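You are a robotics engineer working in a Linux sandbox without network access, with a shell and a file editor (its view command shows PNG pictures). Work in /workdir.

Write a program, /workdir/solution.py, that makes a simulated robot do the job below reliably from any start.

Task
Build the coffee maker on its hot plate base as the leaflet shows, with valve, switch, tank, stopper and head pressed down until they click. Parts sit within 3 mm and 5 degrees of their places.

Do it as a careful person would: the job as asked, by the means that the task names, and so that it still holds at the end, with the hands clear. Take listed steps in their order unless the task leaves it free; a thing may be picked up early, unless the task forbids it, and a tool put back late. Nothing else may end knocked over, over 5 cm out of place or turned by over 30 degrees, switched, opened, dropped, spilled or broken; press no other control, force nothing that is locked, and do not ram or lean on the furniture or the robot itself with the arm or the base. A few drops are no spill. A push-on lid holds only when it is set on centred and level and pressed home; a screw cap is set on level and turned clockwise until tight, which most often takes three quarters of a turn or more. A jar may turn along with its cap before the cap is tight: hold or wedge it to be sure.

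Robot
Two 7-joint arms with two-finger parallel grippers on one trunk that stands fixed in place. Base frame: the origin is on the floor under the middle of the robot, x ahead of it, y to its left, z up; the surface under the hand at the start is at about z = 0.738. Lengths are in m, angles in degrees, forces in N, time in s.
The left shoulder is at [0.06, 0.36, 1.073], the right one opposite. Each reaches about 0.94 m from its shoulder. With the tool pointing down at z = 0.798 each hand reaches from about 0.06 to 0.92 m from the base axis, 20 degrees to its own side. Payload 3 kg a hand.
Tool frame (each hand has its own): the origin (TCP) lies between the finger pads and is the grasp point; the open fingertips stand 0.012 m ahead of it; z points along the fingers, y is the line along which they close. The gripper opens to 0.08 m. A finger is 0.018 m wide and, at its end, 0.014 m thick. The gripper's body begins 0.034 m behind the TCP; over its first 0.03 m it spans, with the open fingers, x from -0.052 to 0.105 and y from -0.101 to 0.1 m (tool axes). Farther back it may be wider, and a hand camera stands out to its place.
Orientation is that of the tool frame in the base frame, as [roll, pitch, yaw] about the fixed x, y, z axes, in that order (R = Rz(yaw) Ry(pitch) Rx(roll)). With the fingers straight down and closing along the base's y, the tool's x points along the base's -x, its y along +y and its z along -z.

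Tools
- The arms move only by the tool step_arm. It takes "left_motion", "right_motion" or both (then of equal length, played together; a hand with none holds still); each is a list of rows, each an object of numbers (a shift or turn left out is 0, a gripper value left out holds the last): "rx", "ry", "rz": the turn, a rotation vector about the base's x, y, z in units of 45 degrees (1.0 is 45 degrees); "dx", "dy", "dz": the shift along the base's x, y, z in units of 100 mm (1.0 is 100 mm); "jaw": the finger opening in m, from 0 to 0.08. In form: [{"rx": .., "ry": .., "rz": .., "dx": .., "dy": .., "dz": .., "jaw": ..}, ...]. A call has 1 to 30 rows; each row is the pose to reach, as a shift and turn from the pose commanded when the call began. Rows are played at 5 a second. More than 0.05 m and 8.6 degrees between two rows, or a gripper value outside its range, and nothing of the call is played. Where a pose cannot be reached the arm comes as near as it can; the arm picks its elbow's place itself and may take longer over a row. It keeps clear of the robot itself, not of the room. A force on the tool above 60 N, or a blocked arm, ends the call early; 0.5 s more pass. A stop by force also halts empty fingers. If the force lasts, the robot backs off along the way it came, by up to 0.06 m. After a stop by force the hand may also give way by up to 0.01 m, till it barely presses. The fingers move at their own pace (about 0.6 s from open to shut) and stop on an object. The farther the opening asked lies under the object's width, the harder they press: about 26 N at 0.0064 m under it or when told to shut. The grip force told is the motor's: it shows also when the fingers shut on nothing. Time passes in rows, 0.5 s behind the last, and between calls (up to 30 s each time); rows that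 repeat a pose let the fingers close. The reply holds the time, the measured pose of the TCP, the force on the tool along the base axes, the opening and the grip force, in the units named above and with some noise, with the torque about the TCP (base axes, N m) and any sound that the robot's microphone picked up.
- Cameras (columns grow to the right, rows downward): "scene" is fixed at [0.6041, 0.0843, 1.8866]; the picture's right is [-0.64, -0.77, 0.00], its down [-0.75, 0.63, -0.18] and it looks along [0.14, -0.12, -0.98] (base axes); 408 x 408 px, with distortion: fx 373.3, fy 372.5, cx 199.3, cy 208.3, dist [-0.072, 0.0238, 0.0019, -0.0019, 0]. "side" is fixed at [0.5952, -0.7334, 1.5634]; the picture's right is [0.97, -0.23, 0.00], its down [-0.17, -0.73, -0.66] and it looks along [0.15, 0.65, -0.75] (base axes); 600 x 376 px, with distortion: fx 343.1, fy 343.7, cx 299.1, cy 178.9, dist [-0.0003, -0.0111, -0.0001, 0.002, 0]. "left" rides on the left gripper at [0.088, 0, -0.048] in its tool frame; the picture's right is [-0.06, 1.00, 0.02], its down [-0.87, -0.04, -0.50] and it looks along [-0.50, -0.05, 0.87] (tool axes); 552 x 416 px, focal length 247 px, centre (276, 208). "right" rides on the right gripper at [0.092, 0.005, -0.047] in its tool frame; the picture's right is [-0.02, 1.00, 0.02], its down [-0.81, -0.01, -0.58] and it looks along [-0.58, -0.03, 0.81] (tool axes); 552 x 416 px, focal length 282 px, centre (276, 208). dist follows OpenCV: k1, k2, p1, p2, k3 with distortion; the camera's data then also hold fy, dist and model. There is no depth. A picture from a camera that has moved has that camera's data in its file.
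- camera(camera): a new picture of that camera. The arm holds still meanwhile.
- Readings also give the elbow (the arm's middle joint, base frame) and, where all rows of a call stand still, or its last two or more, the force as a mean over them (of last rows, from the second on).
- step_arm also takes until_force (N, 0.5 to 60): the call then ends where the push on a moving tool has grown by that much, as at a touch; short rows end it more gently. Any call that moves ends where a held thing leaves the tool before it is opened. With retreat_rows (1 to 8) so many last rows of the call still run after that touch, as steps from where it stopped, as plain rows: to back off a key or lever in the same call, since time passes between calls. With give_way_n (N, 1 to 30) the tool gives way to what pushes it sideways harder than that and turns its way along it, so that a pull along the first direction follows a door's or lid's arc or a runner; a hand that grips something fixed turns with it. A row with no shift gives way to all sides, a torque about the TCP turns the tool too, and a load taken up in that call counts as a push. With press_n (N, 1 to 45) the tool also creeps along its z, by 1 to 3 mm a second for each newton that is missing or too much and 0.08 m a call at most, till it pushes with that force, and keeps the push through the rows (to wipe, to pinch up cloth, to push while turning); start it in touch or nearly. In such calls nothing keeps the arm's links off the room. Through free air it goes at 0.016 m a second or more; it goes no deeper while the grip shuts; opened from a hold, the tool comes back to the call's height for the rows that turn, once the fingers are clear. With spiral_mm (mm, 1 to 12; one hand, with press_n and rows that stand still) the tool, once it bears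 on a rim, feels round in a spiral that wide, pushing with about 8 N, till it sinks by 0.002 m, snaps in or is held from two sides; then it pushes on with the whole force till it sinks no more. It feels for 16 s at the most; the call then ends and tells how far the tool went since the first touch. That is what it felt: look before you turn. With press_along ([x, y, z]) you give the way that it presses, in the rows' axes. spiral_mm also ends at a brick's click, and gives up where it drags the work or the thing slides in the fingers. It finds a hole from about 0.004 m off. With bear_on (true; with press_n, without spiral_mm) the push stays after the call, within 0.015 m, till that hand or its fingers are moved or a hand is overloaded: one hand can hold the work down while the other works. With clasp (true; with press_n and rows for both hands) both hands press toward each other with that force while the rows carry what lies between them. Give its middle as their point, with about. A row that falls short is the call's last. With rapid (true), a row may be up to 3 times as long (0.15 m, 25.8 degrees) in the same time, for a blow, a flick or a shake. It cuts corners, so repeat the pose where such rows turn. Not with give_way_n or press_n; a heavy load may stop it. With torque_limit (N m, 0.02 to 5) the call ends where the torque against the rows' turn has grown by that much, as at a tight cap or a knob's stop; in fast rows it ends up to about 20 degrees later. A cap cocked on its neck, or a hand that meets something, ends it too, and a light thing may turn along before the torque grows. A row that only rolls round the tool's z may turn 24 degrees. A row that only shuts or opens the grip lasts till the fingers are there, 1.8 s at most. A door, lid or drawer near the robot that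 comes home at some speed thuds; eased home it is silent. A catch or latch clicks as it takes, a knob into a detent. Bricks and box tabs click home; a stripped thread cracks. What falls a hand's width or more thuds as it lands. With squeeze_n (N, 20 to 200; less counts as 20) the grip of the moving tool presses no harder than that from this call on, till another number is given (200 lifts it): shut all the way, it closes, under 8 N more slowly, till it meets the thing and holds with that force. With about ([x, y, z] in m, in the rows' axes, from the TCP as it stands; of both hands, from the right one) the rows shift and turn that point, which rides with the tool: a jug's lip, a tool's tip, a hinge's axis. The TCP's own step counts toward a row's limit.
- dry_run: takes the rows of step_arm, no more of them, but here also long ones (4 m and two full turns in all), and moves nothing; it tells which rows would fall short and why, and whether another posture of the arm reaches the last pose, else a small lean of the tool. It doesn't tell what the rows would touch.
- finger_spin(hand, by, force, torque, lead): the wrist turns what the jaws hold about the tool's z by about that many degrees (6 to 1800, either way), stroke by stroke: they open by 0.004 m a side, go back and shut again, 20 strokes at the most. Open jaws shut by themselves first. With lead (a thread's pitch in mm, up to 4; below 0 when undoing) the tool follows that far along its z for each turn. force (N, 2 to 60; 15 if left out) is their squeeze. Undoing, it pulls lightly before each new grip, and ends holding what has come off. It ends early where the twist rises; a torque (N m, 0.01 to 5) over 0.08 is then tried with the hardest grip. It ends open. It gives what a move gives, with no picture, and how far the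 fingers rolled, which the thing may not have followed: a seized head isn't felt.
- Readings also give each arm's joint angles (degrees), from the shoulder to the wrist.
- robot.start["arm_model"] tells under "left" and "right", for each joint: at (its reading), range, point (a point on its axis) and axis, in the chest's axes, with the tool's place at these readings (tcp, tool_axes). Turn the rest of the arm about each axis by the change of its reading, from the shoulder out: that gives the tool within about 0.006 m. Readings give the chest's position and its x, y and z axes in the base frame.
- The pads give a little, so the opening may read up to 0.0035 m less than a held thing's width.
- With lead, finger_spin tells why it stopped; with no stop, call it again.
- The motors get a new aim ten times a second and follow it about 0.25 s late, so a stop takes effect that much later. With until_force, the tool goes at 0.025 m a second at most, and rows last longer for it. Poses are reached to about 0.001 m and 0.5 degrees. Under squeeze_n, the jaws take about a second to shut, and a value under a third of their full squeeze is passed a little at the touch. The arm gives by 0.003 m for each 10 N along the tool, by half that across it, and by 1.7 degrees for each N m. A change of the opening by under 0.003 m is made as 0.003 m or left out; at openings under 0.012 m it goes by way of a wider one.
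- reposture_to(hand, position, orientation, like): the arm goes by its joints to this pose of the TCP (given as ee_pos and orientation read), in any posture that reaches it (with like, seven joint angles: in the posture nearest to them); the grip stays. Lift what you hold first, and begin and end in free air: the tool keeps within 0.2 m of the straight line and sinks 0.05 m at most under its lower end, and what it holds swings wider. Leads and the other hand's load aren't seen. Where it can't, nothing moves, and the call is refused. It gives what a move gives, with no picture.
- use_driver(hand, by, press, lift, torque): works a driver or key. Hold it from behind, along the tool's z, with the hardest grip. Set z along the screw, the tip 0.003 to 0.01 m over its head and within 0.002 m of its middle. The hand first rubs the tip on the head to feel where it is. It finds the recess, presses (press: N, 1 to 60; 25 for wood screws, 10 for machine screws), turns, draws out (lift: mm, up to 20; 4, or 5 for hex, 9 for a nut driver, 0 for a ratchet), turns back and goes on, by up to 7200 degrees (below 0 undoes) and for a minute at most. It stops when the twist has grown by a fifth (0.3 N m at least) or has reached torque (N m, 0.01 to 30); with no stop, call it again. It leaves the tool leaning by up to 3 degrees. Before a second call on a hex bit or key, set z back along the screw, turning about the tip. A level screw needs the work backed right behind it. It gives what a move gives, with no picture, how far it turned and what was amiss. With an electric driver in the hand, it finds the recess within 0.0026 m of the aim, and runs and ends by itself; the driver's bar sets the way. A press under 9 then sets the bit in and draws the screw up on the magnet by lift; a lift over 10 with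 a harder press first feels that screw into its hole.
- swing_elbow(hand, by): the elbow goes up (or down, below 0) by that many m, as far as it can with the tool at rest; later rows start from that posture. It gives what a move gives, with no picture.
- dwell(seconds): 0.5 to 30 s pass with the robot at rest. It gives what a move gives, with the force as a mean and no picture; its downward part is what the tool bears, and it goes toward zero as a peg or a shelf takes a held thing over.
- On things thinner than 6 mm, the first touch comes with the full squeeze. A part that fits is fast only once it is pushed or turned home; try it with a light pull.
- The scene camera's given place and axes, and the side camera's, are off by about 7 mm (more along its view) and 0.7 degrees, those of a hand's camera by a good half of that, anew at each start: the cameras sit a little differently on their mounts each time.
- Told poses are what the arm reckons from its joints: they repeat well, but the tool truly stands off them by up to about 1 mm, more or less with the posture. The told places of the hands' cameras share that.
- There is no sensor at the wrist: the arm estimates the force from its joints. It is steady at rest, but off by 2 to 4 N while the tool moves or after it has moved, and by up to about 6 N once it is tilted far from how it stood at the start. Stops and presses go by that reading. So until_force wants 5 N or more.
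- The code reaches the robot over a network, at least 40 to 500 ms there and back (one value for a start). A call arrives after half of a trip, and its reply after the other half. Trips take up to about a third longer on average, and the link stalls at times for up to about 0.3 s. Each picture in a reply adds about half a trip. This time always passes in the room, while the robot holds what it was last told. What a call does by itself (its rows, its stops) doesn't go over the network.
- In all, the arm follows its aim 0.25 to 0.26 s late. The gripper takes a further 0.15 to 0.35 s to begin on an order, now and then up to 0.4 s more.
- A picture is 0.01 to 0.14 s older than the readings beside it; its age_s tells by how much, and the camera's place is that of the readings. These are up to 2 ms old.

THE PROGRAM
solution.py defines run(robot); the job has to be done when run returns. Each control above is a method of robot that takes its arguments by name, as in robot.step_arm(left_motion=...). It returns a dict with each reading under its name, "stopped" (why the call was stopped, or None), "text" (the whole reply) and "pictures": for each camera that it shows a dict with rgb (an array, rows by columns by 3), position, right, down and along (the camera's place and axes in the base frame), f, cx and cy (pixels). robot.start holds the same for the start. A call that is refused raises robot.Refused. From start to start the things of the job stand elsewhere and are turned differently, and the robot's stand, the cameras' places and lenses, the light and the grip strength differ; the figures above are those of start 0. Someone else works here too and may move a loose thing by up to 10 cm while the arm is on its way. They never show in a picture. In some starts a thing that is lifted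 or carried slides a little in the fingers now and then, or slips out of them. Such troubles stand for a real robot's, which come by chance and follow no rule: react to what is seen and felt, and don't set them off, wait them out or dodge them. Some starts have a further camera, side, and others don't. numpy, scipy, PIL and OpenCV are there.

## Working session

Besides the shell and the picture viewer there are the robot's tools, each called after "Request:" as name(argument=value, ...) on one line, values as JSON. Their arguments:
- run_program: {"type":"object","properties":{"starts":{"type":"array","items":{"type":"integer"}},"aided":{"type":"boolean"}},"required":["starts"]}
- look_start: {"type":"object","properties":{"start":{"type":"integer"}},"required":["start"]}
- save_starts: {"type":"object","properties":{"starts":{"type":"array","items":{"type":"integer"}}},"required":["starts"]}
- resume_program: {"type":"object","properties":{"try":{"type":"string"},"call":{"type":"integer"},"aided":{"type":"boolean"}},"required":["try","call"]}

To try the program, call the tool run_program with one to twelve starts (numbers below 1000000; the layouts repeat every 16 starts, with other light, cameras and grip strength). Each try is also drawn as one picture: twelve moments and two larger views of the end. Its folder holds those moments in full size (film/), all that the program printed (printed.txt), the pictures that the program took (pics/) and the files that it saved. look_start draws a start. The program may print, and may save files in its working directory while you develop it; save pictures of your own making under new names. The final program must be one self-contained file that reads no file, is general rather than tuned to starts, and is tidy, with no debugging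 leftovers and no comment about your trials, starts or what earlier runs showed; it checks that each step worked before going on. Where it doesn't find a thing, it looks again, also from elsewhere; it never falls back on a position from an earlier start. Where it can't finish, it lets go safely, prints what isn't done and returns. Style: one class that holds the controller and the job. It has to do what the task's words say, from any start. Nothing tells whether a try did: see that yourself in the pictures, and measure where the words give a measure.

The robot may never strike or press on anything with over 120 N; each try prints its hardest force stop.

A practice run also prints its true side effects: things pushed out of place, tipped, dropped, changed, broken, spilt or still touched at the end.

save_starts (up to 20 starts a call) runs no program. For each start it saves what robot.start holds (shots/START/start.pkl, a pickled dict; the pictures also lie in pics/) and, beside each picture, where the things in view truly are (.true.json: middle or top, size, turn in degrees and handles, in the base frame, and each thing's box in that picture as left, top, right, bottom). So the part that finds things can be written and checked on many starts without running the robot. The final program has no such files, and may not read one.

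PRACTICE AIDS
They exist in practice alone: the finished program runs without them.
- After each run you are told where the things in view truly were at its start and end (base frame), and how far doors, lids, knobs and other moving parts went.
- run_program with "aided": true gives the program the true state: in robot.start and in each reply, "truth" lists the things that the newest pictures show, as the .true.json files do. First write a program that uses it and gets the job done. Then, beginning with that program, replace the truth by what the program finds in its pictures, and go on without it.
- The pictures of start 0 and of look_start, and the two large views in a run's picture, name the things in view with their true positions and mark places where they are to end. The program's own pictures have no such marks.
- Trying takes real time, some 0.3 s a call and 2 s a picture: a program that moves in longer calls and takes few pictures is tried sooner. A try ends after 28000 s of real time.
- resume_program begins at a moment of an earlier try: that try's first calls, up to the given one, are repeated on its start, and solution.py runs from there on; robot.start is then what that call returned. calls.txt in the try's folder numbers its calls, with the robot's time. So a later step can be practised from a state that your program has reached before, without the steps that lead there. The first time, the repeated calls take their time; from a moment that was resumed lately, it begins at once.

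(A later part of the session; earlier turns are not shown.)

```bash
cd /workdir && head -240 src/d_motion.py
```

```text
    # ------------------------------------------------------------------ the robot

    def call(self, control, **arguments):
        reply = getattr(self.robot, control)(**arguments)
        if 'left_ee_pos' in reply:
            self.reply = reply
        self.clicked |= any(sound in str(reply.get('heard')) for sound in ('snap', 'click'))
        return reply

    def tool(self, hand):
        pose = self.shift(*np.asarray(self.reply[hand + '_ee_pos']) * 1000)
        pose[:3, :3] = Rotation.from_euler('xyz', self.reply[hand + '_orientation'], degrees=True).as_matrix()
        return pose

    def width(self, hand):
        return self.reply[hand + '_width'] * 1000

    def load(self, hand):
        return self.held if self.held and self.held.hand == hand else None

    def force(self, hand):
        return np.asarray(self.reply.get(hand + '_mean force', self.reply[hand + '_wrist_force']), float)

    def look(self, hand):
        return self.make_view(hand, self.call('camera', camera=hand)['pictures'][hand])

    def play(self, hand, poses, jaw=None, **options):
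        """Plays tool poses as rows and keeps track of the commanded pose; tells whether they all ran."""
        for first in range(0, len(poses), 30):
            start, rows, batch = self.aims[hand], [], poses[first:first + 30]
            for pose in batch:
                numbers = np.r_[(pose - start)[:3, 3] / 100, self.rotation(pose @ inv(start)) / 45]
                rows.append(dict(zip(('dx', 'dy', 'dz', 'rx', 'ry', 'rz'), numbers.round(6).tolist())))
                if jaw is not None:
                    rows[-1]['jaw'] = float(np.clip(jaw, 0, 80)) / 1000
            stopped = self.call('step_arm', **{hand + '_motion': rows}, **options)['stopped']
            self.aims[hand] = self.tool(hand) if stopped or 'measured one' in self.reply['text'] else batch[-1]
            if stopped and "row's line" in stopped:
                line = np.linspace([start] + batch[:-1], batch, 50).reshape(-1, 4, 4)
                self.aims[hand] = line[np.linalg.norm((line - self.tool(hand))[:, :3, 3], axis=1).argmin()]
            if stopped:
                return False
        return True

    def twist(self, hand, tool):
        """The hand's turn about the vertical, counted so that it never passes the wrist's stop."""
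        heading = np.degrees(np.arctan2(*(tool[:3, 3] - self.shoulders[hand])[1::-1]))
        middle = heading - 45 * SIDES[hand]
        turn = np.degrees(np.arctan2(-tool[1, 0] - tool[0, 1], tool[1, 1] - tool[0, 0]))
        return middle + (turn - middle + 180) % 360 - 180

    def between(self, hand, start, goal, step, eased=True):
        """Poses on the straight way to a goal, at most `step` mm and 7.5 degrees apart."""
        twist = self.twist(hand, goal) - self.twist(hand, start)
        lean = self.rotation(goal @ inv(self.turn(z=twist) @ start))
        way = (goal - start)[:3, 3]
        count = int(np.ceil(max(np.linalg.norm(way) / step, np.hypot(twist, np.linalg.norm(lean)) / 7.2, 0.1)))
        paces = np.convolve(np.ones(count), np.ones(min(count + 1, 3) if eased else 1))
        poses = []
        for share in np.cumsum(paces) / paces.sum():
            poses.append(self.turn(*share * lean) @ self.turn(z=share * twist) @ start)
            poses[-1][:3, 3] = start[:3, 3] + share * way
        return poses

    def move(self, hand, *goals, step=40, hold=1, **options):
        stops = [self.aims[hand], *goals]
        poses = [pose for a, b in zip(stops, goals) for pose in self.between(hand, a, b, step)]
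        return self.play(hand, poses + poses[-1:] * hold, **options)

    def lower(self, hand, goal, steps=3):
        """Comes down onto a pose in short steps, each of which takes out what the arm is off by."""
        drop = self.aims[hand][2, 3] - goal[2, 3]
        shift, turn = np.zeros(3), np.zeros(3)
        for height in np.linspace(min(drop, 2.5 * steps), 0, steps + 1)[1:]:
            aim = self.turn(*turn) @ goal
            aim[:3, 3] = goal[:3, 3] + shift + height * UP
            if not self.move(hand, aim, step=5, until_force=8):
                return False
            shift += 0.7 * ((goal - self.tool(hand))[:3, 3] + height * UP)
            turn += 0.5 * self.rotation(goal @ inv(self.tool(hand)))
        return True

    def rise(self, hand, height, **options):
        return self.move(hand, self.shift(z=height) @ self.aims[hand], **{'step': 12, **options})

    def set_jaw(self, hand, opening, **options):
        return self.play(hand, [self.aims[hand]] * 3, jaw=opening, **options)

    def press(self, hand, limit=50, travel=30):
        """Pushes straight down, harder step by step, till a click or the limit; then eases off."""
        start, idle = self.aims[hand], self.force(hand)
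        inward = self.unit((self.shoulders[hand] - start[:3, 3]) * (1, 1, 0))
        push = np.zeros(3)
        while not self.clicked and push[2] < limit - 3 and start[2, 3] - self.tool(hand)[2, 3] < travel:
            depth = 0.33 * min(15, limit - push[2] + 2)
            way = depth * (0.15 * inward - UP) + push * (0.12, 0.12, 0)
            if not self.move(hand, self.shift(*way) @ self.aims[hand], step=2, hold=2):
                break
            push = self.force(hand) - idle
        self.move(hand, self.shift(z=self.tool(hand)[2, 3] - start[2, 3]) @ start, step=6)

    def rest_pose(self, hand):
        return self.shift(470, 420 * SIDES[hand], self.table + 370) @ DOWN

    def park(self, hand):
        """Takes the hand to its own side and puts the arm in its resting posture."""
        rest = self.rest_pose(hand)
        if np.linalg.norm((self.tool(hand) - rest)[:3, 3]) > 10:
            self.travel(hand, rest)
            self.call('reposture_to', hand=hand, position=(rest[:3, 3] / 1000).tolist(),
                      orientation=[180, 0, 180], like=REST_JOINTS)
            self.aims[hand] = self.tool(hand)

    def travel(self, hand, goal, jaw=None):
        route = self.route(hand, self.aims[hand], goal, max(self.width(hand), jaw or 0))
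        if route is None:
            raise RuntimeError('no free way for the hand')
        if not self.move(hand, *route, step=30 if self.held else 42, jaw=jaw):
            raise RuntimeError(self.reply['stopped'])

    # ------------------------------------------------------------------ planning

    def posture(self, hand, tools):
        """Wrist and elbow for tool poses, with the elbow up, and the strain; above 1 is out of reach."""
        tools = np.reshape(tools, (-1, 4, 4))
        back, ahead, shoulder = tools[:, :3, 0], tools[:, :3, 2], self.shoulders[hand]

        def across(vectors, axes):
            return self.unit(vectors - axes * (vectors * axes).sum(-1, keepdims=True))

        def angle(a, b):
            return np.degrees(np.arccos(np.clip((a * b).sum(1), -1, 1)))

        flange = tools[:, :3, 3] - HAND_LENGTH * ahead
        offset = across((flange - shoulder) * (1, 1, 0), ahead)
        for _ in range(12):
            wrist = flange - WRIST_OFFSET * offset
            span = np.linalg.norm(wrist - shoulder, axis=1, keepdims=True)
            line = (wrist - shoulder) / span
            dip = np.arccos(np.clip((FOREARM ** 2 + span ** 2 - UPPER_ARM ** 2) / (2 * FOREARM * span), -1, 1))
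            elbow_line, axis = (line * np.cos(a) - across(UP, line) * np.sin(a)
                                for a in (dip, dip + np.radians(FOREARM_BEND)))
            offset = self.unit(offset + 0.8 * across(axis, ahead))
        roll = angle(across(-ahead, axis), across(UP, axis))
        spin = np.degrees(np.arctan2((np.cross(offset, back) * ahead).sum(1), -(offset * back).sum(1)))
        spin = np.abs((spin * SIDES[hand] + 225) % 360 - 180)
        strain = np.max([(span[:, 0] - 640) / 68, (400 - span[:, 0]) / 100, (45 - angle(axis, ahead)) / 31,
                         (roll - 30) / 65, (spin - 100) / 54, 0 * roll], axis=0)
        return Record(wrist=wrist, elbow=wrist - FOREARM * elbow_line, strain=strain)

    def obstacles(self, poses, without=None, grain=9.0):
        cloud = np.vstack([self.apply(pose, self.models[name].cloud)
                           for name, pose in poses.items() if name != without] + [self.backdrop])
        cells = np.floor(cloud / grain).astype(np.int64) @ (1 << 40, 1 << 20, 1)
        return cloud[np.unique(cells, return_index=True)[1]].astype(np.float32)

    @staticmethod
    def gap(points, boxes):
        """The least distance from points to boxes (low, high), up to 40 mm; below 0 inside."""
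        for axis in range(3):
            along = points[:, axis]
            points = points[(along > boxes[:, axis].min() - 40) & (along < boxes[:, axis + 3].max() + 40)]
        x, y, z = (np.maximum(boxes[:, [axis]] - points[:, axis], points[:, axis] - boxes[:, [axis + 3]]) for axis in range(3))
        inside = np.maximum(np.maximum(x, y), z).min(initial=0)
        return inside or np.sqrt(sum(np.maximum(way, 0) ** 2 for way in (x, y, z)).min(initial=1600))

    def hand_gap(self, points, opening, margin=3):
        """How near the fingers and, less a margin, the palm come to points in the tool's frame."""
        beside = np.c_[points[:, 0], np.abs(points[:, 1]) - opening / 2, points[:, 2]]
        return min(self.gap(beside, self.models['finger'].boxes[:, 1:]),
                   self.gap(points, self.models['palm'].boxes[:, 1:]) - margin)

    def clearance(self, hand, tool, opening, cloud, load=None):
        """How near the hand, its load and the forearm come to the cloud, and the palm to the table."""
        arm = self.posture(hand, tool)
        local = self.apply(inv(tool), cloud)
        gaps = [self.hand_gap(local, opening), self.palm_height(tool), arm.wrist[0, 2] - self.table - 85]
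        high = cloud[cloud[:, 2] > arm.wrist[0, 2] - 125]
        for point in np.linspace(arm.wrist[0], arm.elbow[0], 9)[:5]:
            gaps.append(np.linalg.norm(high - point, axis=1).min(initial=200) - 80)
        if load:
            model = self.models[load.name]
            gaps.append(self.gap(self.apply(inv(load.pose), local), np.r_[model.low, model.high][None]))
            gaps.append(self.apply(tool @ load.pose, model.cloud[::5])[:, 2].min() - self.table)
        return min(gaps)

    def route(self, hand, start, goal, opening):
        """Stops on a free way between two poses: straight if it can be, else higher or round about."""
        cloud, load, machine = self.obstacles(self.poses), self.load(hand), self.poses.get('base', np.eye(4))[:3, 3]
        ends = [(end[:3, 3], self.clearance(hand, end, opening, cloud, load) - 3) for end in (start, goal)]
        limit, tried = max(1.05, self.posture(hand, [start, goal]).strain.max() + 0.03), {}

        def free(a, b, margin):
            leg = a.tobytes(), b.tobytes(), margin
            if leg not in tried:
                poses = self.between(hand, a, b, 20, False)
                tried[leg] = self.posture(hand, poses).strain.max() < limit and all(
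                    self.clearance(hand, pose, opening, cloud, load)
                    > min(margin, *(gap + 0.15 * np.linalg.norm((pose[:3, 3] - at)[:2]) for at, gap in ends))
                    for pose in poses[2::3] + poses[1::3] + poses[::3])
            return tried[leg]

        def exits(end, lift):
            inward, away = self.unit(np.array([self.shoulders[hand] - end[:3, 3], end[:3, 3] - machine]) * (1, 1, 0))
            steps = [pull * inward for pull in (0, 50, 120, -60)] + [push * away for push in (60, 130)]
            return [self.shift(*step + UP * max(0, lift - end[2, 3])) @ end for step in steps]

        ways = [way for lift in min(start[2, 3], goal[2, 3]) + np.arange(0, 440, 40)
                for way in product(exits(start, lift), exits(goal, lift))]
        ways.sort(key=lambda way: np.linalg.norm(np.diff([start, *way, goal], axis=0)[:, :3, 3] * (2, 2, 1), axis=1).sum())
        for margin in (25, 12, 4):
            if free(start, goal, margin):
                return [goal]
            for a, b in ways:
                if free(start, a, margin) and free(goal, b, margin) and free(a, b, margin):
                    return [a, b, goal]
        return None

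    def tip_height(self, tool, opening):
        """How high over the table the lowest corner of the fingertips is."""
        return tool[2, 3] + TIP * tool[2, 2] - np.abs(tool[2, :2]) @ (9, opening / 2 + 14) - self.table

    def palm_height(self, tool):
        palm = self.models['palm'].boxes
        return np.minimum(palm[:, 1:4] * tool[2, :3], palm[:, 4:] * tool[2, :3]).sum(1).min() + tool[2, 3] - self.table - 2

    @staticmethod
    def lowest_tips(level):
        """How low the fingertips may go for a part that rests at a level over the table."""
        return level + 2.3 if level > 10 else 0.8

    def grips(self, name, source):
        """All ways to hold a part, cheapest first; those that differ only by a round part's turn go together."""
        part, found, lying = PARTS[name], [], self.tilt(source) > LYING
        level = self.apply(source, self.models[name].cloud)[:, 2].min() - self.table
        for number, (x, y, floor, turn, width, most, cost) in enumerate(part.grips):
            width, most = width * self.scale, 135 if lying else most
            opening = min(80, max(13, width + 10))
            slant = 1.3 if lying and width < 6 else 0.7 * (name == 'jug' and 'head' in self.built)
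            flips = (0, 180) if lying or x or y or not part.round else (0,)
```

```bash
cd /workdir && tail -n +241 src/d_motion.py
```

```text
            for lean, flip in product(range(-most, most + 1, 5), flips):
                pose = self.turn(z=turn + flip) @ self.turn(y=lean) @ DOWN
                depth = TIP * np.cos(np.radians(lean)) + 9 * abs(np.sin(np.radians(lean)))
                overlap = self.models[name].high[2] - floor * self.scale
                pose[:3, 3] = np.array([x, y, floor]) * self.scale + UP * depth
                pose[:2, 3] -= pose[:2, 2] * np.clip(TIP - overlap, 0, 3)
                if (source @ pose)[2, 2] > LEVEL and not (part.round and y):
                    continue
                lift = max(0, self.lowest_tips(level) - self.tip_height(source @ pose, opening))
                pose[:3, 3] += lift * source[2, :3]
                if lift < 12 and self.hand_gap(self.apply(inv(pose), self.models[name].cloud), opening, 1) > -1.5:
                    found.append([Record(pose=self.turn(z=a) @ pose, width=width, opening=opening, kind=(number, flip),
                                         cost=cost + (lean / 20) ** 2, slant=slant)
                                  for a in range(0, 360, 15 if part.round else 360)])
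        return sorted(found, key=lambda alike: alike[0].cost)

    def over(self, pose, grip, height):
        """The tool's pose at a height over a grip; under an overhang the hand has to come in at a slant."""
        tool = pose @ grip.pose
        return self.shift(*-0.7 * height * grip.slant * tool[:2, 2], height) @ tool

    def rate(self, hand, grip, pose, lift, cloud):
        """The cost of holding a part at a pose by a grip and of lifting it from there."""
        tool = pose @ grip.pose
        if tool[2, 2] > LEVEL or self.tip_height(tool, grip.opening) < 0.5 or self.palm_height(tool) < 1:
            return np.inf
        tools = [self.over(pose, grip, z) for z in np.linspace(0, lift, 2 + int(lift / 60))]
        strain = self.posture(hand, tools).strain.max()
        if strain > 1 + 0.08 * grip.slant:
            return np.inf
        gap = np.inf
        for tool in tools:
            gap = min(gap, self.clearance(hand, tool, grip.opening, cloud))
            if gap < 1:
                return np.inf
        return 4 * strain ** 3 + 12 / gap + abs(self.twist(hand, tools[0])) / 180

    def plan(self, name, poses, spots=None):
        """The best hand and grip to bring a part to its seat, or to one of some spots; a round part may end turned."""
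        source, cloud = poses[name], self.obstacles(poses, without=name, grain=3.0)
        targets, lift = ([self.seat(name)], PARTS[name].entry + 30) if spots is None else (spots, 60)
        best = Record(cost=np.inf)
        for alike, hand in product(self.grips(name, source), SIDES):
            if alike[0].cost + 0.6 > best.cost or (alike[0].cost >= ROUGH and spots is None):
                break
            picks = [self.rate(hand, grip, source, 60, cloud) for grip in alike]
            cost = alike[0].cost + min(picks) + 10 * self.failed_grips.count((name, hand, alike[0].kind))
            for target in targets:
                if cost + 0.6 >= best.cost:
                    break
                places = [self.rate(hand, grip, target, lift, cloud) for grip in alike]
                if cost + min(places) < best.cost:
                    best = Record(cost=cost + min(places), name=name, hand=hand, pick=alike[np.argmin(picks)],
                                  place=alike[np.argmin(places)], spot=None if spots is None else target)
                cost += 0.1
        return best if best.cost < np.inf else None

    def vantage(self, hand, point, distance, views):
        """A free pose nearby from which the hand's camera sees a point, and from another side than in the views."""
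        eye, cloud = inv(np.median(self.brackets[hand], axis=0)), self.obstacles(self.poses)
        twist, tools, costs = self.twist(hand, self.aims[hand]), [], []
        for turn, lean, spot, far in product(range(-150, 181, 30), (-30, -15, 0, 15), PICTURE_SPOTS, (1, 1.3, 1.7)):
            tool = self.turn(y=lean) @ self.turn(z=twist + turn) @ DOWN
            tool[:3, 3] = point - self.apply(tool @ eye, np.r_[spot, 1] * distance * far)
            effort = np.linalg.norm((tool - self.aims[hand])[:3, 3]) / 3 + abs(self.twist(hand, tool) - twist) + abs(lean)
            tools.append(tool)
            costs.append(effort + 150 * far + 40 * np.linalg.norm(spot))
        sights = self.unit((tools @ eye)[:, :3, 3] - point)
        novelty = np.full(len(tools), 0.6)
        for view in views:
            novelty = np.minimum(novelty, np.linalg.norm(sights - self.unit(self.eye(view)[:3, 3] - point), axis=1))
        hidden = self.cast(list(self.poses.items()), point, sights)[0] > UNKNOWN
        for index in np.argsort(costs - 500 * novelty + 250 * hidden):
            tool = tools[index]
            if self.posture(hand, tool).strain[0] < 0.85 and self.clearance(hand, tool, 80, cloud, self.load(hand)) > 30:
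                return tool
        raise RuntimeError('no free place to look from')

    def side_look(self, view):
        """A free pose near that of a view, from which the camera sees the machine past the part in the hand."""
        hand, cloud, options = view.camera, self.obstacles(self.poses), [(0, view.tool)]
        back = self.unit(view.tool[:3, 0] * (1, 1, 0))
        for x, y, z in product((0, 70, 140), (-190, -140, -90, 90, 140, 190), (0, 50)):
            step = self.shift(*x * back + y * view.tool[:3, 1] + z * UP)
            tool = step @ view.tool
            if self.posture(hand, tool).strain[0] < 0.9 and self.clearance(hand, tool, view.opening, cloud, self.held) > 20:
                imagined = Record(**{**vars(view), 'told': step @ view.told,
                                     'hands': [(name, step @ pose) for name, pose in view.hands]})
                options.append((sum(len(self.expected_edges(imagined, name, self.poses, 6).points) ** 0.7
                                    for name in ('base', 'tube', 'head') if name in self.built), tool))
        return max(options, key=lambda option: option[0])[1]

    def free_spots(self, name, stances, count):
        """Places on the table with room all round the part in one of the stances, the handiest first."""
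        model, source = self.models[name], self.poses[name]
        others = KDTree(self.obstacles(self.poses, without=name)[:, :2])
        (x0, x1), (y0, y1) = BENCH
        options = []
        for x, y, stance in product(range(x0, x1, 30), range(y0, y1, 30), stances):
            pose = self.shift(x - stance[0, 3], y - stance[1, 3]) @ stance
            outline = self.apply(pose, model.cloud[::7])[:, :2]
            if (outline @ self.room[:, :2].T + self.room[:, 2]).max() < 0:
                room = others.query(outline)[0].min() - 3
                if room > 15:
                    effort = abs(x - 640) + 0.5 * abs(y) + 0.2 * np.linalg.norm((pose - source)[:2, 3])
                    options.append((effort - 2 * min(room, 70), pose))
        spots = np.zeros((0, 4, 4))
        for _, pose in sorted(options, key=lambda option: option[0]):
            if (np.linalg.norm((pose - spots)[:, :2] * (100, 100, 100, 1), axis=(1, 2)) > 50).all():
                spots = np.r_[spots, [pose]]
        return spots[:count]

    def upright(self, pose):
        return self.shift(*pose[:2, 3], self.table) @ self.turn(z=self.yaw(pose))

    def stances(self, name, tilt, turns):
        """A fallen part's pose, raised or lowered to a tilt, with its top toward each of some directions."""
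        pose = self.poses[name]
        ahead = self.turn(z=-np.degrees(np.arctan2(pose[1, 2], pose[0, 2]))) @ pose
        return [self.grounded(name, self.turn(z=turn) @ self.turn(y=tilt - self.tilt(pose)) @ ahead) for turn in turns]

    def own_move(self, name, poses):
        """A move of a part to a place on the table where it is better to take.

        A fallen part is raised so far that it stands up by itself when it is let go.
        """
        source = poses[name]
        if not self.plan(name, poses, [source]):
            return None
        goals, stances = None, [self.upright(self.seat(name)), self.upright(source)]
        if self.tilt(source) > LYING:
            stances = self.stances(name, 90 if name == 'tube' else self.tilt(source), (70, -70, 130, -130))
            if name != 'tube':
                goals = self.free_spots(name, self.stances(name, 8, range(0, 360, 40)), 300)
                plan = self.plan(name, poses, goals)
                if plan:
                    return plan
        for spot in self.free_spots(name, stances, 32):
            plan = self.plan(name, poses, [spot])
            if plan and self.plan(name, {**poses, name: spot}, goals):
                return plan
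        return None

    def pushes(self, name, source, heading, cloud):
        """The ways to set the shut fingers down behind a part that is to slide toward a heading, cheapest first."""
        body, found = self.apply(source, self.models[name].cloud), []
        frame = self.shift(*body.mean(0)[:2]) @ self.turn(z=heading)
        local = self.apply(inv(frame), body)
        for turn, side, (roll, lean) in product((0, 90, 180, 270), (0, -7, 7), PUSH_LEANS):
            thick, wide = BLADE[::-1] if turn % 180 else BLADE
            behind = self.apply(frame, (local[np.abs(local[:, 1] - side) < wide + 3, 0].min() - thick - 4, side, 0))
            tool = self.shift(*behind) @ self.turn(roll, lean) @ self.turn(z=heading + turn) @ DOWN @ self.shift(z=-TIP)
            tool[2, 3] += self.lowest_tips(body[:, 2].min() - self.table) + 0.7 - self.tip_height(tool, 0)
            push = Record(pose=inv(source) @ tool, opening=0, slant=0, kind=heading)
            cost = np.hypot(lean, roll) / 10 + abs(side)
            found += [Record(cost=cost + self.rate(hand, push, source, 60, cloud), name=name, hand=hand, pick=push)
                      for hand in SIDES if (name, hand, heading) not in self.failed_grips]
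        return sorted((plan for plan in found if plan.cost < np.inf), key=lambda plan: plan.cost)

    def shove(self, name, poses):
        """A push that slides a part out of a tight corner, to where it can be taken."""
        source, cloud = poses[name], self.obstacles(poses, without=name, grain=3.0)
        body, ways = self.apply(source, self.models[name].cloud[::3]), {}
        others = KDTree(cloud[cloud[:, 2] > body[:, 2].min() + 2])
        least = min(3, others.query(body)[0].min() - 0.5)
        for heading in round(self.yaw(poses['base'])) + np.arange(0, 360, 15):
            for length in range(5, 150, 5):
                step = self.shift(*length * self.turn(z=heading)[:3, 0])
                room = min(60, others.query(self.apply(step, body), distance_upper_bound=60)[0].min())
                if room < least or (self.room @ np.r_[self.apply(step, body.mean(0))[:2], 1]).max() > 0:
                    break
                if length % 25 == 0:
                    ways.setdefault(heading, []).append((length - 2 * room, length, step @ source))
        for heading in sorted(ways, key=lambda heading: min(ways[heading])[0]):
            plans = self.pushes(name, source, heading, cloud)[:8]
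            for _, _, spot in sorted(ways[heading]):
                plan = next((plan for plan in plans if all(self.rate(plan.hand, plan.pick, pose, 60, cloud) < np.inf
                                                           for pose in np.linspace(spot, source, 8))), None)
                if plan and self.plan(name, {**poses, name: spot}, [spot]):
                    return Record(**vars(plan), spot=spot)
        return None

    def clear_way(self, name, move):
        """A move on the table of a neighbour that keeps the hand from taking a part, or from a move of it."""
        source = self.poses[name]
        loose = [other for other in PARTS if other not in self.built + [name]
                 and (other + ' stand' not in SHAPES or self.tilt(self.poses[other]) > LYING)]
        near = sorted(loose, key=lambda other: np.linalg.norm((self.poses[other] - source)[:2, 3]))[:5]
        near = [other for other in near if self.plan(other, self.poses, [self.poses[other]])]
        for group in [[other] for other in near] + [near[:count + 1] for count in range(1, len(near))]:
            rest = {other: pose for other, pose in self.poses.items() if other not in group}
            wish = self.plan(name, rest) or move(name, rest)
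            for other in group if wish else ():
                pose = self.poses[other]
                stances = [pose] if self.tilt(pose) > LYING else [self.upright(self.seat(other)), self.upright(pose)]
                clear = [spot for spot in [pose, *self.free_spots(other, stances, 40)]
                         if self.rate(wish.hand, wish.pick, source, 60, self.obstacles({other: spot}, grain=3.0)) < np.inf]
                plan = clear and clear[0] is not pose and self.plan(other, self.poses, clear)
                if plan:
                    return plan
        return None

    def detour(self, name):
        """A move on the table, of the part itself or of a neighbour, after which the part is better to take."""
        for move in (self.own_move, self.shove):
            plan = move(name, self.poses) or self.clear_way(name, move)
            if plan:
                return plan
        self.lost[name] = self.poses[name]
        raise RuntimeError('there is no way to take it')

    def grounded(self, name, pose):
        """The pose, raised or lowered till the part rests on the table."""
        return self.shift(z=self.table - self.apply(pose, self.models[name].cloud)[:, 2].min()) @ pose

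    def seat(self, name):
        """Where a part belongs, from the pose of the part that carries it."""
        part = PARTS[name]
        pose = self.poses[part.on] @ self.shift(*np.array(part.at) * self.scale)
        if part.on in PARTS and PARTS[part.on].round:
            pose[:3, :3] = self.poses[PARTS[part.on].on][:3, :3]
        return pose
```

```bash
cd /workdir && head -260 src/e_job.py
```

```text
    # ------------------------------------------------------------------ keeping track of things

    def look_from(self, hand, tool):
        """A picture from a pose; empty fingers open to be out of the way."""
        self.travel(hand, tool, jaw=None if self.load(hand) else 80)
        return self.look(hand)

    def look_over_bench(self, forward=0):
        views = []
        self.park_both()
        for hand, side in SIDES.items():
            for x, y, z, twist, lean in SURVEY:
                place = self.shift(x + forward, 60 - side * y, z + 40 * ('tube' in self.built))
                views.append(self.look_from(hand, place @ self.turn(y=lean) @ self.turn(z=-side * twist) @ DOWN))
            self.park(hand)
        return views

    def survey(self):
        """Finds all parts, and learns from them how the cameras sit, the table's height and the parts' size."""
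        missing = []
        for forward in (0, -45, 30):
            views = self.look_over_bench(forward)
            self.poses, self.mounts, missing = {}, {hand: np.eye(4) for hand in SIDES}, ['base']
            self.set_scale(1.0)
            self.calibrate(views, [], (24, 24, 12, 6, 3))
            self.poses['base'] = self.search('base', views, rise=8).pose
            self.table = self.poses['base'][2, 3]
            if self.calibrate(views, ['base'], (12, 12, 8, 8, 5, 3, 3)) < 0.7:
                self.poses, self.table = {}, TABLE_HEIGHT
                continue
            for name in SEARCH_ORDER:
                found = self.search(name, views)
                if found.score > SURE:
                    self.poses[name] = found.pose
                    if name + ' stand' in SHAPES:
                        self.poses[name + ' stand'] = self.search(name + ' stand', views, found.pose[:2, 3:] + (-9, 9)).pose
            missing = [name for name in PARTS if name not in self.poses]
            if not missing:
                self.calibrate(views, ['base'] + [name for name in PARTS if name != 'tube'], (4, 3, 2, 2))
                self.sight_tube(views)
                return self.map_bench(views)
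        raise RuntimeError('cannot find the ' + ', '.join(missing))

    def inspect(self, hand, point, distance, count=2):
        """Pictures of a point from several sides."""
        self.make_way_for(hand)
        views = []
        for _ in range(count):
            views.append(self.look_from(hand, self.vantage(hand, point, distance, views)))
        return views

    def sight_tube(self, views):
        """The tube leans a little in its hole."""
        found = self.fit({'tube': self.poses['tube']}, views, (0.3, 0.3, 0.3, 1, 1, 0), spans=(9, 4, 2.5))
        if found.score > FOUND:
            self.poses['tube'] = found.pose

    def check_loose(self, views, without=None):
        """Notes the loose parts that should be plain to see in the views, but are not."""
        for name in PARTS:
            if name in self.poses and name not in self.built and name != without:
                model, pose = self.models[name], self.poses[name]
                near = [view for view in views if self.project(view, self.apply(pose, model.cloud[::5]))[1].mean() > 0.7
                        and np.linalg.norm((self.eye(view) - pose)[:2, 3]) < 260]
                found = self.fit({name: pose}, near, (2, 2, 0, 0, 0, 2), spans=(4, 2.5))
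                if found.count > 25 and found.score < 0.3:
                    self.lost[name] = pose

    def sight_part(self, name, views):
        """Refines the place of a part that is about to be taken; the last view has to show it there."""
        found = self.fit({name: self.poses[name]}, views[-1:], (2, 2, 0, 0, 0, 3))
        if found.score < FOUND:
            self.lost[name] = self.poses[name]
            raise RuntimeError(f'the {name} is not where it was')
        self.poses[name] = self.fit(found.poses, views, (1.2, 1.2, 0, 0, 0, 3), spans=(4, 2.5)).pose

    def sight_machine(self, views, carrier='base'):
        """Refines the place of all that is built, and then of the part that is to carry the next one."""
        for marks in (('base', 'switch'), ('base', 'switch', 'head')):
            found = self.fit({name: self.poses[name] for name in marks if name in self.built}, views, (1.5, 1.5, 0, 0, 0, 1))
            if found.count > 100:
                break
        if found.score > 0.35:
            change = found.pose @ inv(self.poses['base'])
            self.poses.update({name: change @ self.poses[name] for name in self.built if name in self.poses})
        elif found.count > 60:
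            self.lost['base'] = self.poses['base']
            raise RuntimeError('the base is not where it was')
        if 'tube' in self.built:
            self.sight_tube(views)
        if carrier != 'base':
            own = self.fit({carrier: self.poses[carrier]}, views, (1, 1, 0, 0, 0, 0.5))
            if own.score > FOUND and own.count > 40:
                self.poses[carrier] = own.pose

    def find_again(self, name):
        """Looks for a thing near where it was last known, and then all over the bench."""
        last = self.lost[name]
        hand = self.held.hand if self.held else 'left' if last[1, 3] > 0 else 'right'
        point = np.r_[last[:2, 3], self.table + 30]
        for reach in (140, 260, None):
            views = self.inspect(hand, point, 150 + reach, 3) if reach else self.look_over_bench()
            area = np.add(point[:2, None], (-reach, reach)) if reach else BENCH
            found = self.search_anyhow(name, views, area)
            if found.score > FOUND:
                self.poses.update(found.poses)
                del self.lost[name]
                return
        raise RuntimeError(f'cannot find the {name}')

    def search_anyhow(self, name, views, area):
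        """Searches for the machine as far as it is built, or for a part: on the table, on the base or in its seat."""
        known = self.poses
        group = self.built if name == 'base' else [name]
        self.poses = {other: pose for other, pose in known.items() if other not in group}
        if name == 'base':
            top = 'head' if 'head' in self.built else 'base'
            riders = {other: inv(known[top]) @ known[other] for other in group}
            found = self.search(top, views, area, self.shift(z=known[top][2, 3]), riders=riders)
        else:
            found = self.search(name, views, area, rise=2 * (name + ' stand' in SHAPES))
            for level in (0, BASE_TOP * self.scale):
                if found.score < 0.85:
                    found = max(found, self.search_fallen(name, views, area, level), key=lambda fit: fit.merit)
            if PARTS[name].on in self.built:
                seated = self.fit({name: self.seat(name)}, views, (3, 3, 4, 3, 3, 3))
                if seated.count > 40 and seated.score > found.score:
                    found = seated
        self.poses = known
        return found

    # ------------------------------------------------------------------ handling a part

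    def make_way_for(self, hand):
        self.park('left' if hand == 'right' else 'right')

    def carried(self):
        return self.tool(self.held.hand) @ self.held.pose

    def approach(self, plan):
        """Brings the fingers down to a part, guided by sight."""
        name, hand, grip = plan.name, plan.hand, plan.pick
        self.make_way_for(hand)
        self.failed_grips.append((name, hand, grip.kind))
        self.travel(hand, self.over(self.poses[name], grip, 60), jaw=grip.opening)
        self.failed_grips.pop()
        view = self.look(hand)
        self.sight_part(name, [view])
        self.check_loose([view], without=name)
        if self.lost:
            raise RuntimeError('something nearby was moved')
        self.move(hand, self.over(self.poses[name], grip, 28), step=12)
        self.sight_part(name, [view, self.look(hand)])
        goal = self.poses[name] @ grip.pose
        self.move(hand, self.over(self.poses[name], grip, 24))
        if not self.lower(hand, goal, 2) and (self.tool(hand) - goal)[2, 3] > 2.5:
            self.failed_grips.append((name, hand, grip.kind))
            self.lost[name] = self.poses[name]
            raise RuntimeError('the fingers met something')

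    def push_aside(self, plan):
        way = (plan.spot - self.poses[plan.name])[:2, 3]
        self.approach(plan)
        self.move(plan.hand, self.shift(*way) @ self.aims[plan.hand], step=4, until_force=8)
        self.rise(plan.hand, 60)
        self.lost[plan.name] = plan.spot

    def grasp(self, plan):
        """Takes hold of a part; it is then bound for its seat, or for a spot on the table."""
        name, hand, grip = plan.name, plan.hand, plan.pick
        self.approach(plan)
        off = inv(self.poses[name] @ grip.pose) @ self.tool(hand)
        self.set_jaw(hand, 0, squeeze_n=SOFT_GRIP)
        if abs(self.width(hand) - grip.width) > min(2.5, 0.7 * grip.width):
            self.set_jaw(hand, grip.opening)
            self.failed_grips.append((name, hand, grip.kind))
            self.lost[name] = self.poses[name]
            raise RuntimeError('the grasp missed')
        # The jaws centre the part between them; across that line it stays as it lay.
        pose = inv(plan.place.pose @ self.shift(off[0, 3], 0, off[2, 3]) @ self.turn(y=self.rotation(off)[1]))
        anchor = self.aims[hand] if self.in_seat(name, 20, 6, 30) else None
        self.held = Record(hand=hand, name=name, pose=pose, grip=plan.place, width=self.width(hand),
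                           origin=self.poses.pop(name) @ grip.pose @ inv(plan.place.pose), spot=plan.spot, misses=0,
                           anchor=anchor)

    def pick(self, plan):
        self.grasp(plan)
        pose = self.held.pose
        self.set_jaw(plan.hand, 0, squeeze_n=FULL_GRIP)
        self.rise(plan.hand, 60)
        self.check_grip(self.look(plan.hand))
        slide = self.held.pose @ inv(pose)
        if max(np.linalg.norm(slide[:3, 3]), np.linalg.norm(self.rotation(slide))) > 9:
            self.bind_for_origin()

    def bind_for_origin(self):
        """Has a badly held part put back, so that it can be taken anew."""
        if self.held.name + ' stand' not in SHAPES:
            self.held.spot = self.held.origin

    def check_grip(self, view=None):
        """Makes sure that the part is still held, and sees whether it has slid in the fingers."""
        held = self.held
        if self.width(held.hand) < max(held.width - 4, 0.4 * held.width):
            self.lost[held.name], self.held = self.carried(), None
            raise RuntimeError(f'the {held.name} slipped out')
        if not view:
            return
        pose = held.pose
        score = self.fit({held.name: view.tool @ pose}, [view], FIRM, view.tool, (4, 3, 2.5)).score
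        if score > SURE:
            return
        # The simplest account of the picture is taken: a slide, else a slide with a swing.
        bar = max(score + 0.25, 0.65)
        for slack, swing, drop in [(SLID, 0, 0), *product([SWUNG], (0, -10, 10, -20, 20), range(0, 31, 6))]:
            guess = self.shift(z=-drop) @ view.tool @ self.turn(y=swing) @ pose
            found = self.fit({held.name: guess}, [view], slack, view.tool, (20, 12, 7, 4, 2.5))
            if found.score > bar:
                bar, held.pose = found.score + 0.05, inv(view.tool) @ found.pose
            if bar > 0.85:
                break

    def let_go(self):
        """Opens the jaws; the hand first rises a little, or its fingertips would drag the part aside."""
        held, pose = self.held, self.carried()
        self.rise(held.hand, 1.2 + np.clip((self.tool(held.hand) - self.aims[held.hand])[2, 3], 0, 15))
        self.set_jaw(held.hand, held.grip.opening)
        self.poses[held.name], self.held = pose, None
        self.move(held.hand, self.over(self.aims[held.hand] @ inv(held.grip.pose), held.grip, 50), step=12)

    def set_down(self):
        """Sets the part on its spot; one that had fallen over, or would not go in, is then looked at afresh."""
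        held = self.held
        self.travel(held.hand, self.shift(z=50) @ held.spot @ inv(held.pose))
        self.check_grip(self.look(held.hand))
        self.move(held.hand, self.shift(z=20) @ held.spot @ inv(held.pose), step=10)
        self.lower(held.hand, self.shift(z=-0.8) @ held.spot @ inv(held.pose))
        self.let_go()
        if held.spot[2, 3] < self.table + 15 and self.tilt(held.spot) < LYING:
            self.poses[held.name] = self.upright(self.poses[held.name])
        if held.misses > 2 or self.tilt(held.origin) > LYING:
            self.lost[held.name] = self.poses[held.name]

    def nudge(self, name):
        """Moves a part that sits a little off to the middle of its seat."""
        seat = self.seat(name)
        plan = self.plan(name, self.poses, [seat])
        if not plan:
            raise RuntimeError('there is no way to set it right')
        if PARTS[name].round:
            seat = seat @ self.turn(z=self.yaw(inv(seat) @ self.poses[name]))
        plan.place = plan.pick
        self.grasp(plan)
        self.rise(plan.hand, 1)
        self.lower(plan.hand, self.shift(z=0.5) @ seat @ inv(self.held.pose))
        self.let_go()
        self.review(plan.hand, name)

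    def descend(self, target):
```

```bash
cd /workdir && tail -n +261 src/e_job.py
```

```text
        """Goes down till the part bears on something; gives how high over the target that is."""
        height = np.inf
        for _ in range(4):
            before, height = height, (self.carried() - target)[2, 3]
            if height < 2 or height > before - 1:
                break
            self.rise(self.held.hand, -height - 8, step=2 if height < 30 else 5, until_force=6)
            self.held.anchor = self.tool(self.held.hand)
            self.check_grip()
        return (self.carried() - target)[2, 3]

    def mouth(self, name):
        """The pose at which a part starts to go in; the tank and the spray arm have to meet the tube's top."""
        seat = self.seat(name)
        top = self.apply(inv(seat) @ self.poses['tube'], UP * self.models['tube'].high[2]) if name in ON_TUBE else None
        if name == 'tank':
            seat = seat @ self.shift(*top[:2])
        elif name == 'arm':
            swing = -np.degrees(0.75 * top[1] / SOCKET_TO_SADDLE)
            seat = seat @ self.shift(*top[:2]) @ self.turn(z=swing) @ self.shift(x=-ON_TUBE[name] * self.scale)
        elif name in ('switch', 'valve'):
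            # A hand that bears down yields away from its shoulder, so it aims a little short.
            seat = self.shift(*1.2 * self.unit((self.shoulders[self.held.hand] - seat[:3, 3])[:2])) @ seat
        return self.shift(z=PARTS[name].entry * self.scale) @ seat

    def bring(self):
        """Carries the part over its seat and lines it up there by sight."""
        hand, name = self.held.hand, self.held.name
        self.travel(hand, self.shift(z=30) @ self.mouth(name) @ inv(self.held.pose))
        view = self.look(hand)
        self.check_grip(view)
        if name in ('tank', 'cover'):
            self.travel(hand, self.side_look(view))
            self.sight_machine([self.look(hand)], PARTS[name].on)
            self.travel(hand, self.shift(z=30) @ self.mouth(name) @ inv(self.held.pose))
            self.check_grip(self.look(hand))
        else:
            self.sight_machine([view], PARTS[name].on)
            self.move(hand, self.shift(z=12) @ self.mouth(name) @ inv(self.held.pose), step=8, until_force=8)
            view = self.look(hand)
            self.check_grip(view)
            self.sight_machine([view], PARTS[name].on)
        if name == 'valve':
            found = self.fit({name: view.tool @ self.held.pose}, [view], (2, 2, 0, 0, 0, 0))
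            if found.score > FOUND:
                self.held.pose = inv(view.tool) @ found.pose

    def dab(self):
        """Sets the part down lightly at points all round its mouth till it slips in."""
        hand, name = self.held.hand, self.held.name
        mouth, (pitch, depth) = self.mouth(name), DABS[name]
        points = sorted(((0.866 * b, -a - b / 2) for a, b in product(range(-3, 4), repeat=2)),
                        key=lambda point: np.hypot(1.1 * point[0], point[1] + 0.05))
        for count, point in enumerate(points[:19]):
            if count:
                self.rise(hand, 9)
            aim = mouth @ self.shift(*pitch * np.array(point)) @ inv(self.held.pose)
            self.move(hand, self.shift(z=7) @ aim, step=8)
            self.lower(hand, self.shift(z=3) @ aim, 2)
            self.descend(self.shift(z=1 - depth) @ mouth)
            if count == 6:
                self.check_grip(self.look(hand))
            if (mouth - self.carried())[2, 3] > depth:
                return
        raise RuntimeError('it does not slip in')

    def square_up(self):
        """Brings a part that is over the tube's top in line with its seat; the tube goes along."""
        name, here = self.held.name, self.shift(*self.carried()[:3, 3])
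        across = self.shift(*(self.seat(name) - here)[:2, 3])
        swing = self.turn(z=self.yaw(self.seat(name) @ inv(self.mouth(name))))
        self.move(self.held.hand, across @ here @ swing @ inv(here) @ self.aims[self.held.hand], step=2)

    def insert(self):
        """Lowers the part into its seat, feels for the hole if need be, and presses it till it clicks."""
        hand, name = self.held.hand, self.held.name
        part, seat = PARTS[name], self.seat(name)
        self.clicked = False
        if name in DABS:
            self.dab()
        else:
            self.lower(hand, self.shift(z=3) @ self.mouth(name) @ inv(self.held.pose))
        if name in ON_TUBE:
            self.square_up()
        height = self.descend(seat)
        if name != 'valve' and height > ENGAGED * part.lip > 0 and not self.clicked:
            self.play(hand, [self.aims[hand]] * 3, press_n=10, spiral_mm=3, press_along=[0, 0, -1])
            self.aims[hand] = self.tool(hand)
            height = self.descend(seat)
        if part.push and height < part.lip - CHAMFER:
            self.press(hand)
        self.check_grip(None if self.clicked or not part.push else self.look(hand))
        enough = 15 if name in ('cone', 'mesh') else max(4, ENGAGED * part.lip)
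        if not self.clicked and (name == 'head' or (self.carried() - seat)[2, 3] > enough):
            raise RuntimeError('it did not go in')

    def leave_stuck(self):
        """A machine that is gone from under a part that was just in it hangs on that part: both are set down."""
        name = self.held.name
        self.move(self.held.hand, self.held.anchor, step=4, until_force=15)
        self.let_go()
        self.lost[name] = self.poses[name]

    def push_home(self, name):
        """Presses on a part that sits in its seat with the fingertips."""
        height, turn, opening = PARTS[name].push
        cloud = self.obstacles(self.poses, without=name, grain=3.0)
        pushes = [(hand, Record(pose=self.turn(z=a) @ self.shift(z=height * self.scale + TIP + 3) @ self.turn(y=lean) @ DOWN,
                                opening=opening, cost=abs(lean) / 3, slant=0))
                  for hand, a, lean in product(SIDES, range(turn, 360, 180 if opening else 30), (0, -10, 10))]
        costs = [push.cost + self.rate(hand, push, self.poses[name], 40, cloud) for hand, push in pushes]
        if min(costs) == np.inf:
            raise RuntimeError('there is no way to press on it')
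        hand, push = pushes[np.argmin(costs)]
        self.make_way_for(hand)
        self.travel(hand, self.over(self.poses[name], push, 40), jaw=opening)
        self.sight_part(name, [self.look(hand)])
        self.lower(hand, self.poses[name] @ push.pose)
        self.rise(hand, -16, step=2, until_force=6)
        self.press(hand)
        self.rise(hand, 50)
        self.poses[name][2, 3] = self.seat(name)[2, 3]
        self.review(hand, name)

    def review(self, hand, name):
        """Looks at a part that was put in, and at the machine; a jug is looked at along with its stopper."""
        model, spin = self.models[name], not PARTS[name].round
        riders = {'stopper': inv(self.poses[name]) @ self.seat('stopper')} if name == 'jug' and 'stopper' in self.built else {}
        views = self.inspect(hand, self.apply(self.poses[name], (*model.centre[:2], model.high[2] + 6)), 170 + model.radius / 2)
        self.sight_machine(views, PARTS[name].on)
        found, sunk = (self.fit({name: pose, **{other: pose @ place for other, place in riders.items()}},
                                views, (across, across, 1, 1, 1, 3 * spin), spans=(10, 5, 2.5))
                       for pose, across in ((self.poses[name], 4), (self.seat(name), 1)))
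        if sunk.score > found.score + 0.05:
            found = sunk
        if found.score > FOUND:
            self.poses.update(found.poses)
        elif not self.clicked:
            self.lost[name] = self.poses[name]
            raise RuntimeError(f'the {name} is not to be seen in its seat')

    def in_seat(self, name, height, across, angle=4):
        off = inv(self.seat(name)) @ self.poses[name]
        turn = self.tilt(off) if PARTS[name].round else np.linalg.norm(self.rotation(off))
        return np.linalg.norm(off[:2, 3]) < across and abs(off[2, 3]) < height and turn < angle

    # ------------------------------------------------------------------ the job

    def advance(self, name):
        """Does the next thing that a part needs; tells whether it is then in place."""
        if 'base' in self.lost and self.held and self.held.anchor is not None:
            self.leave_stuck()
        for other in list(self.lost):
            self.find_again(other)
        if not self.held and PARTS[name].push and name != 'head' and self.in_seat(name, PARTS[name].lip - 1.5, 3.5, 8):
            self.push_home(name)
            return self.clicked
        if not self.held and not PARTS[name].push and self.in_seat(name, 2.5, 6, 12):
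            return True
        if not self.held:
            if name in TWOFOLD and abs(self.yaw(inv(self.seat(name)) @ self.poses[name])) > 90:
                self.poses[name] = self.poses[name] @ self.turn(z=180)
            plan = self.plan(name, self.poses)
            if not plan and name == 'tube' and self.tilt(self.poses[name]) > 70:
                self.poses[name] = self.poses[name] @ self.shift(z=self.models[name].high[2]) @ self.turn(y=180)
                plan = self.plan(name, self.poses)
            plan = plan or self.detour(name)
            if not plan.pick.opening:
                return self.push_aside(plan)
            self.pick(plan)
        self.held.misses += 1
        if self.held.misses > 2:
            self.bind_for_origin()
        if self.held.spot is not None:
            self.set_down()
            return False
        hand = self.held.hand
        self.bring()
        self.insert()
        self.let_go()
        self.review(hand, name)
        return self.clicked if PARTS[name].push else self.in_seat(name, 2.5, 6, 12)

    def back_off(self):
        """Lifts a hand that is down among the things; a part that is built in stays where it is."""
        if self.held and self.held.name in self.built:
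            self.let_go()
        cloud = self.obstacles(self.poses)
        for hand in SIDES:
            for _ in range(6):
                if self.clearance(hand, self.tool(hand), self.width(hand), cloud, self.load(hand)) > 15:
                    break
                self.rise(hand, 40)

    def centre(self, name, limits=(1.3, 1.5, 1.8)):
        """Sees to it that a part with play sits well within its tolerance; the stopper takes the jug along."""
        if name == 'stopper':
            self.poses['jug'][:2, 3] = self.seat('jug')[:2, 3]
        if name in LOOSE_FIT:
            for across in limits:
                if self.in_seat(name, 2.5, across, 1.8 * across):
                    break
                self.nudge(name)
            if not self.in_seat(name, 2.5, 2.5):
                raise RuntimeError('it does not stay in its place')
            self.poses[name] = self.shift(z=self.seat(name)[2, 3] - self.table) @ self.upright(self.poses[name])
        elif name != 'tube':
            self.poses[name] = self.seat(name)
        return True

    def install(self, name):
        pressed = self.clicked and PARTS[name].push and not self.held
        return (pressed or self.advance(name)) and self.centre(name)

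    def recheck(self, name):
        """Looks again at a loose part that later steps may have jolted, and sets it right."""
        self.review('right' if self.poses['base'][1, 0] < 0 else 'left', name)
        return self.centre(name, (1.8, 2.0))

    def persist(self, step, name):
        """Goes on with a step through troubles; tells whether it came to be done."""
        self.clicked = False
        for _ in range(TRIES):
            try:
                if self.held:
                    self.check_grip()
                self.back_off()
                if step(name):
                    return True
            except (RuntimeError, self.robot.Refused) as trouble:
                print(f'{name}: {trouble}')
        return False

    def build(self):
        self.survey()
        for name in PARTS:
            if not self.persist(self.install, name):
                return
            self.built.append(name)
            if name == 'head':
                self.persist(self.recheck, 'jug')
        if not self.persist(self.recheck, 'jug'):
            self.built.remove('jug')

    def put_back(self):
        if self.held:
            self.held.spot = self.held.origin
            self.set_down()

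    def park_both(self):
        for hand in SIDES:
            self.park(hand)

    def run(self):
        for step in (self.build, self.back_off, self.put_back, self.back_off, self.park_both):
            try:
                step()
            except (RuntimeError, self.robot.Refused) as trouble:
                print('Stopped:', trouble)
        left = [name for name in PARTS if name not in self.built]
        print('Not done: ' + ', '.join(left) if left else 'The coffee maker is built.')
```

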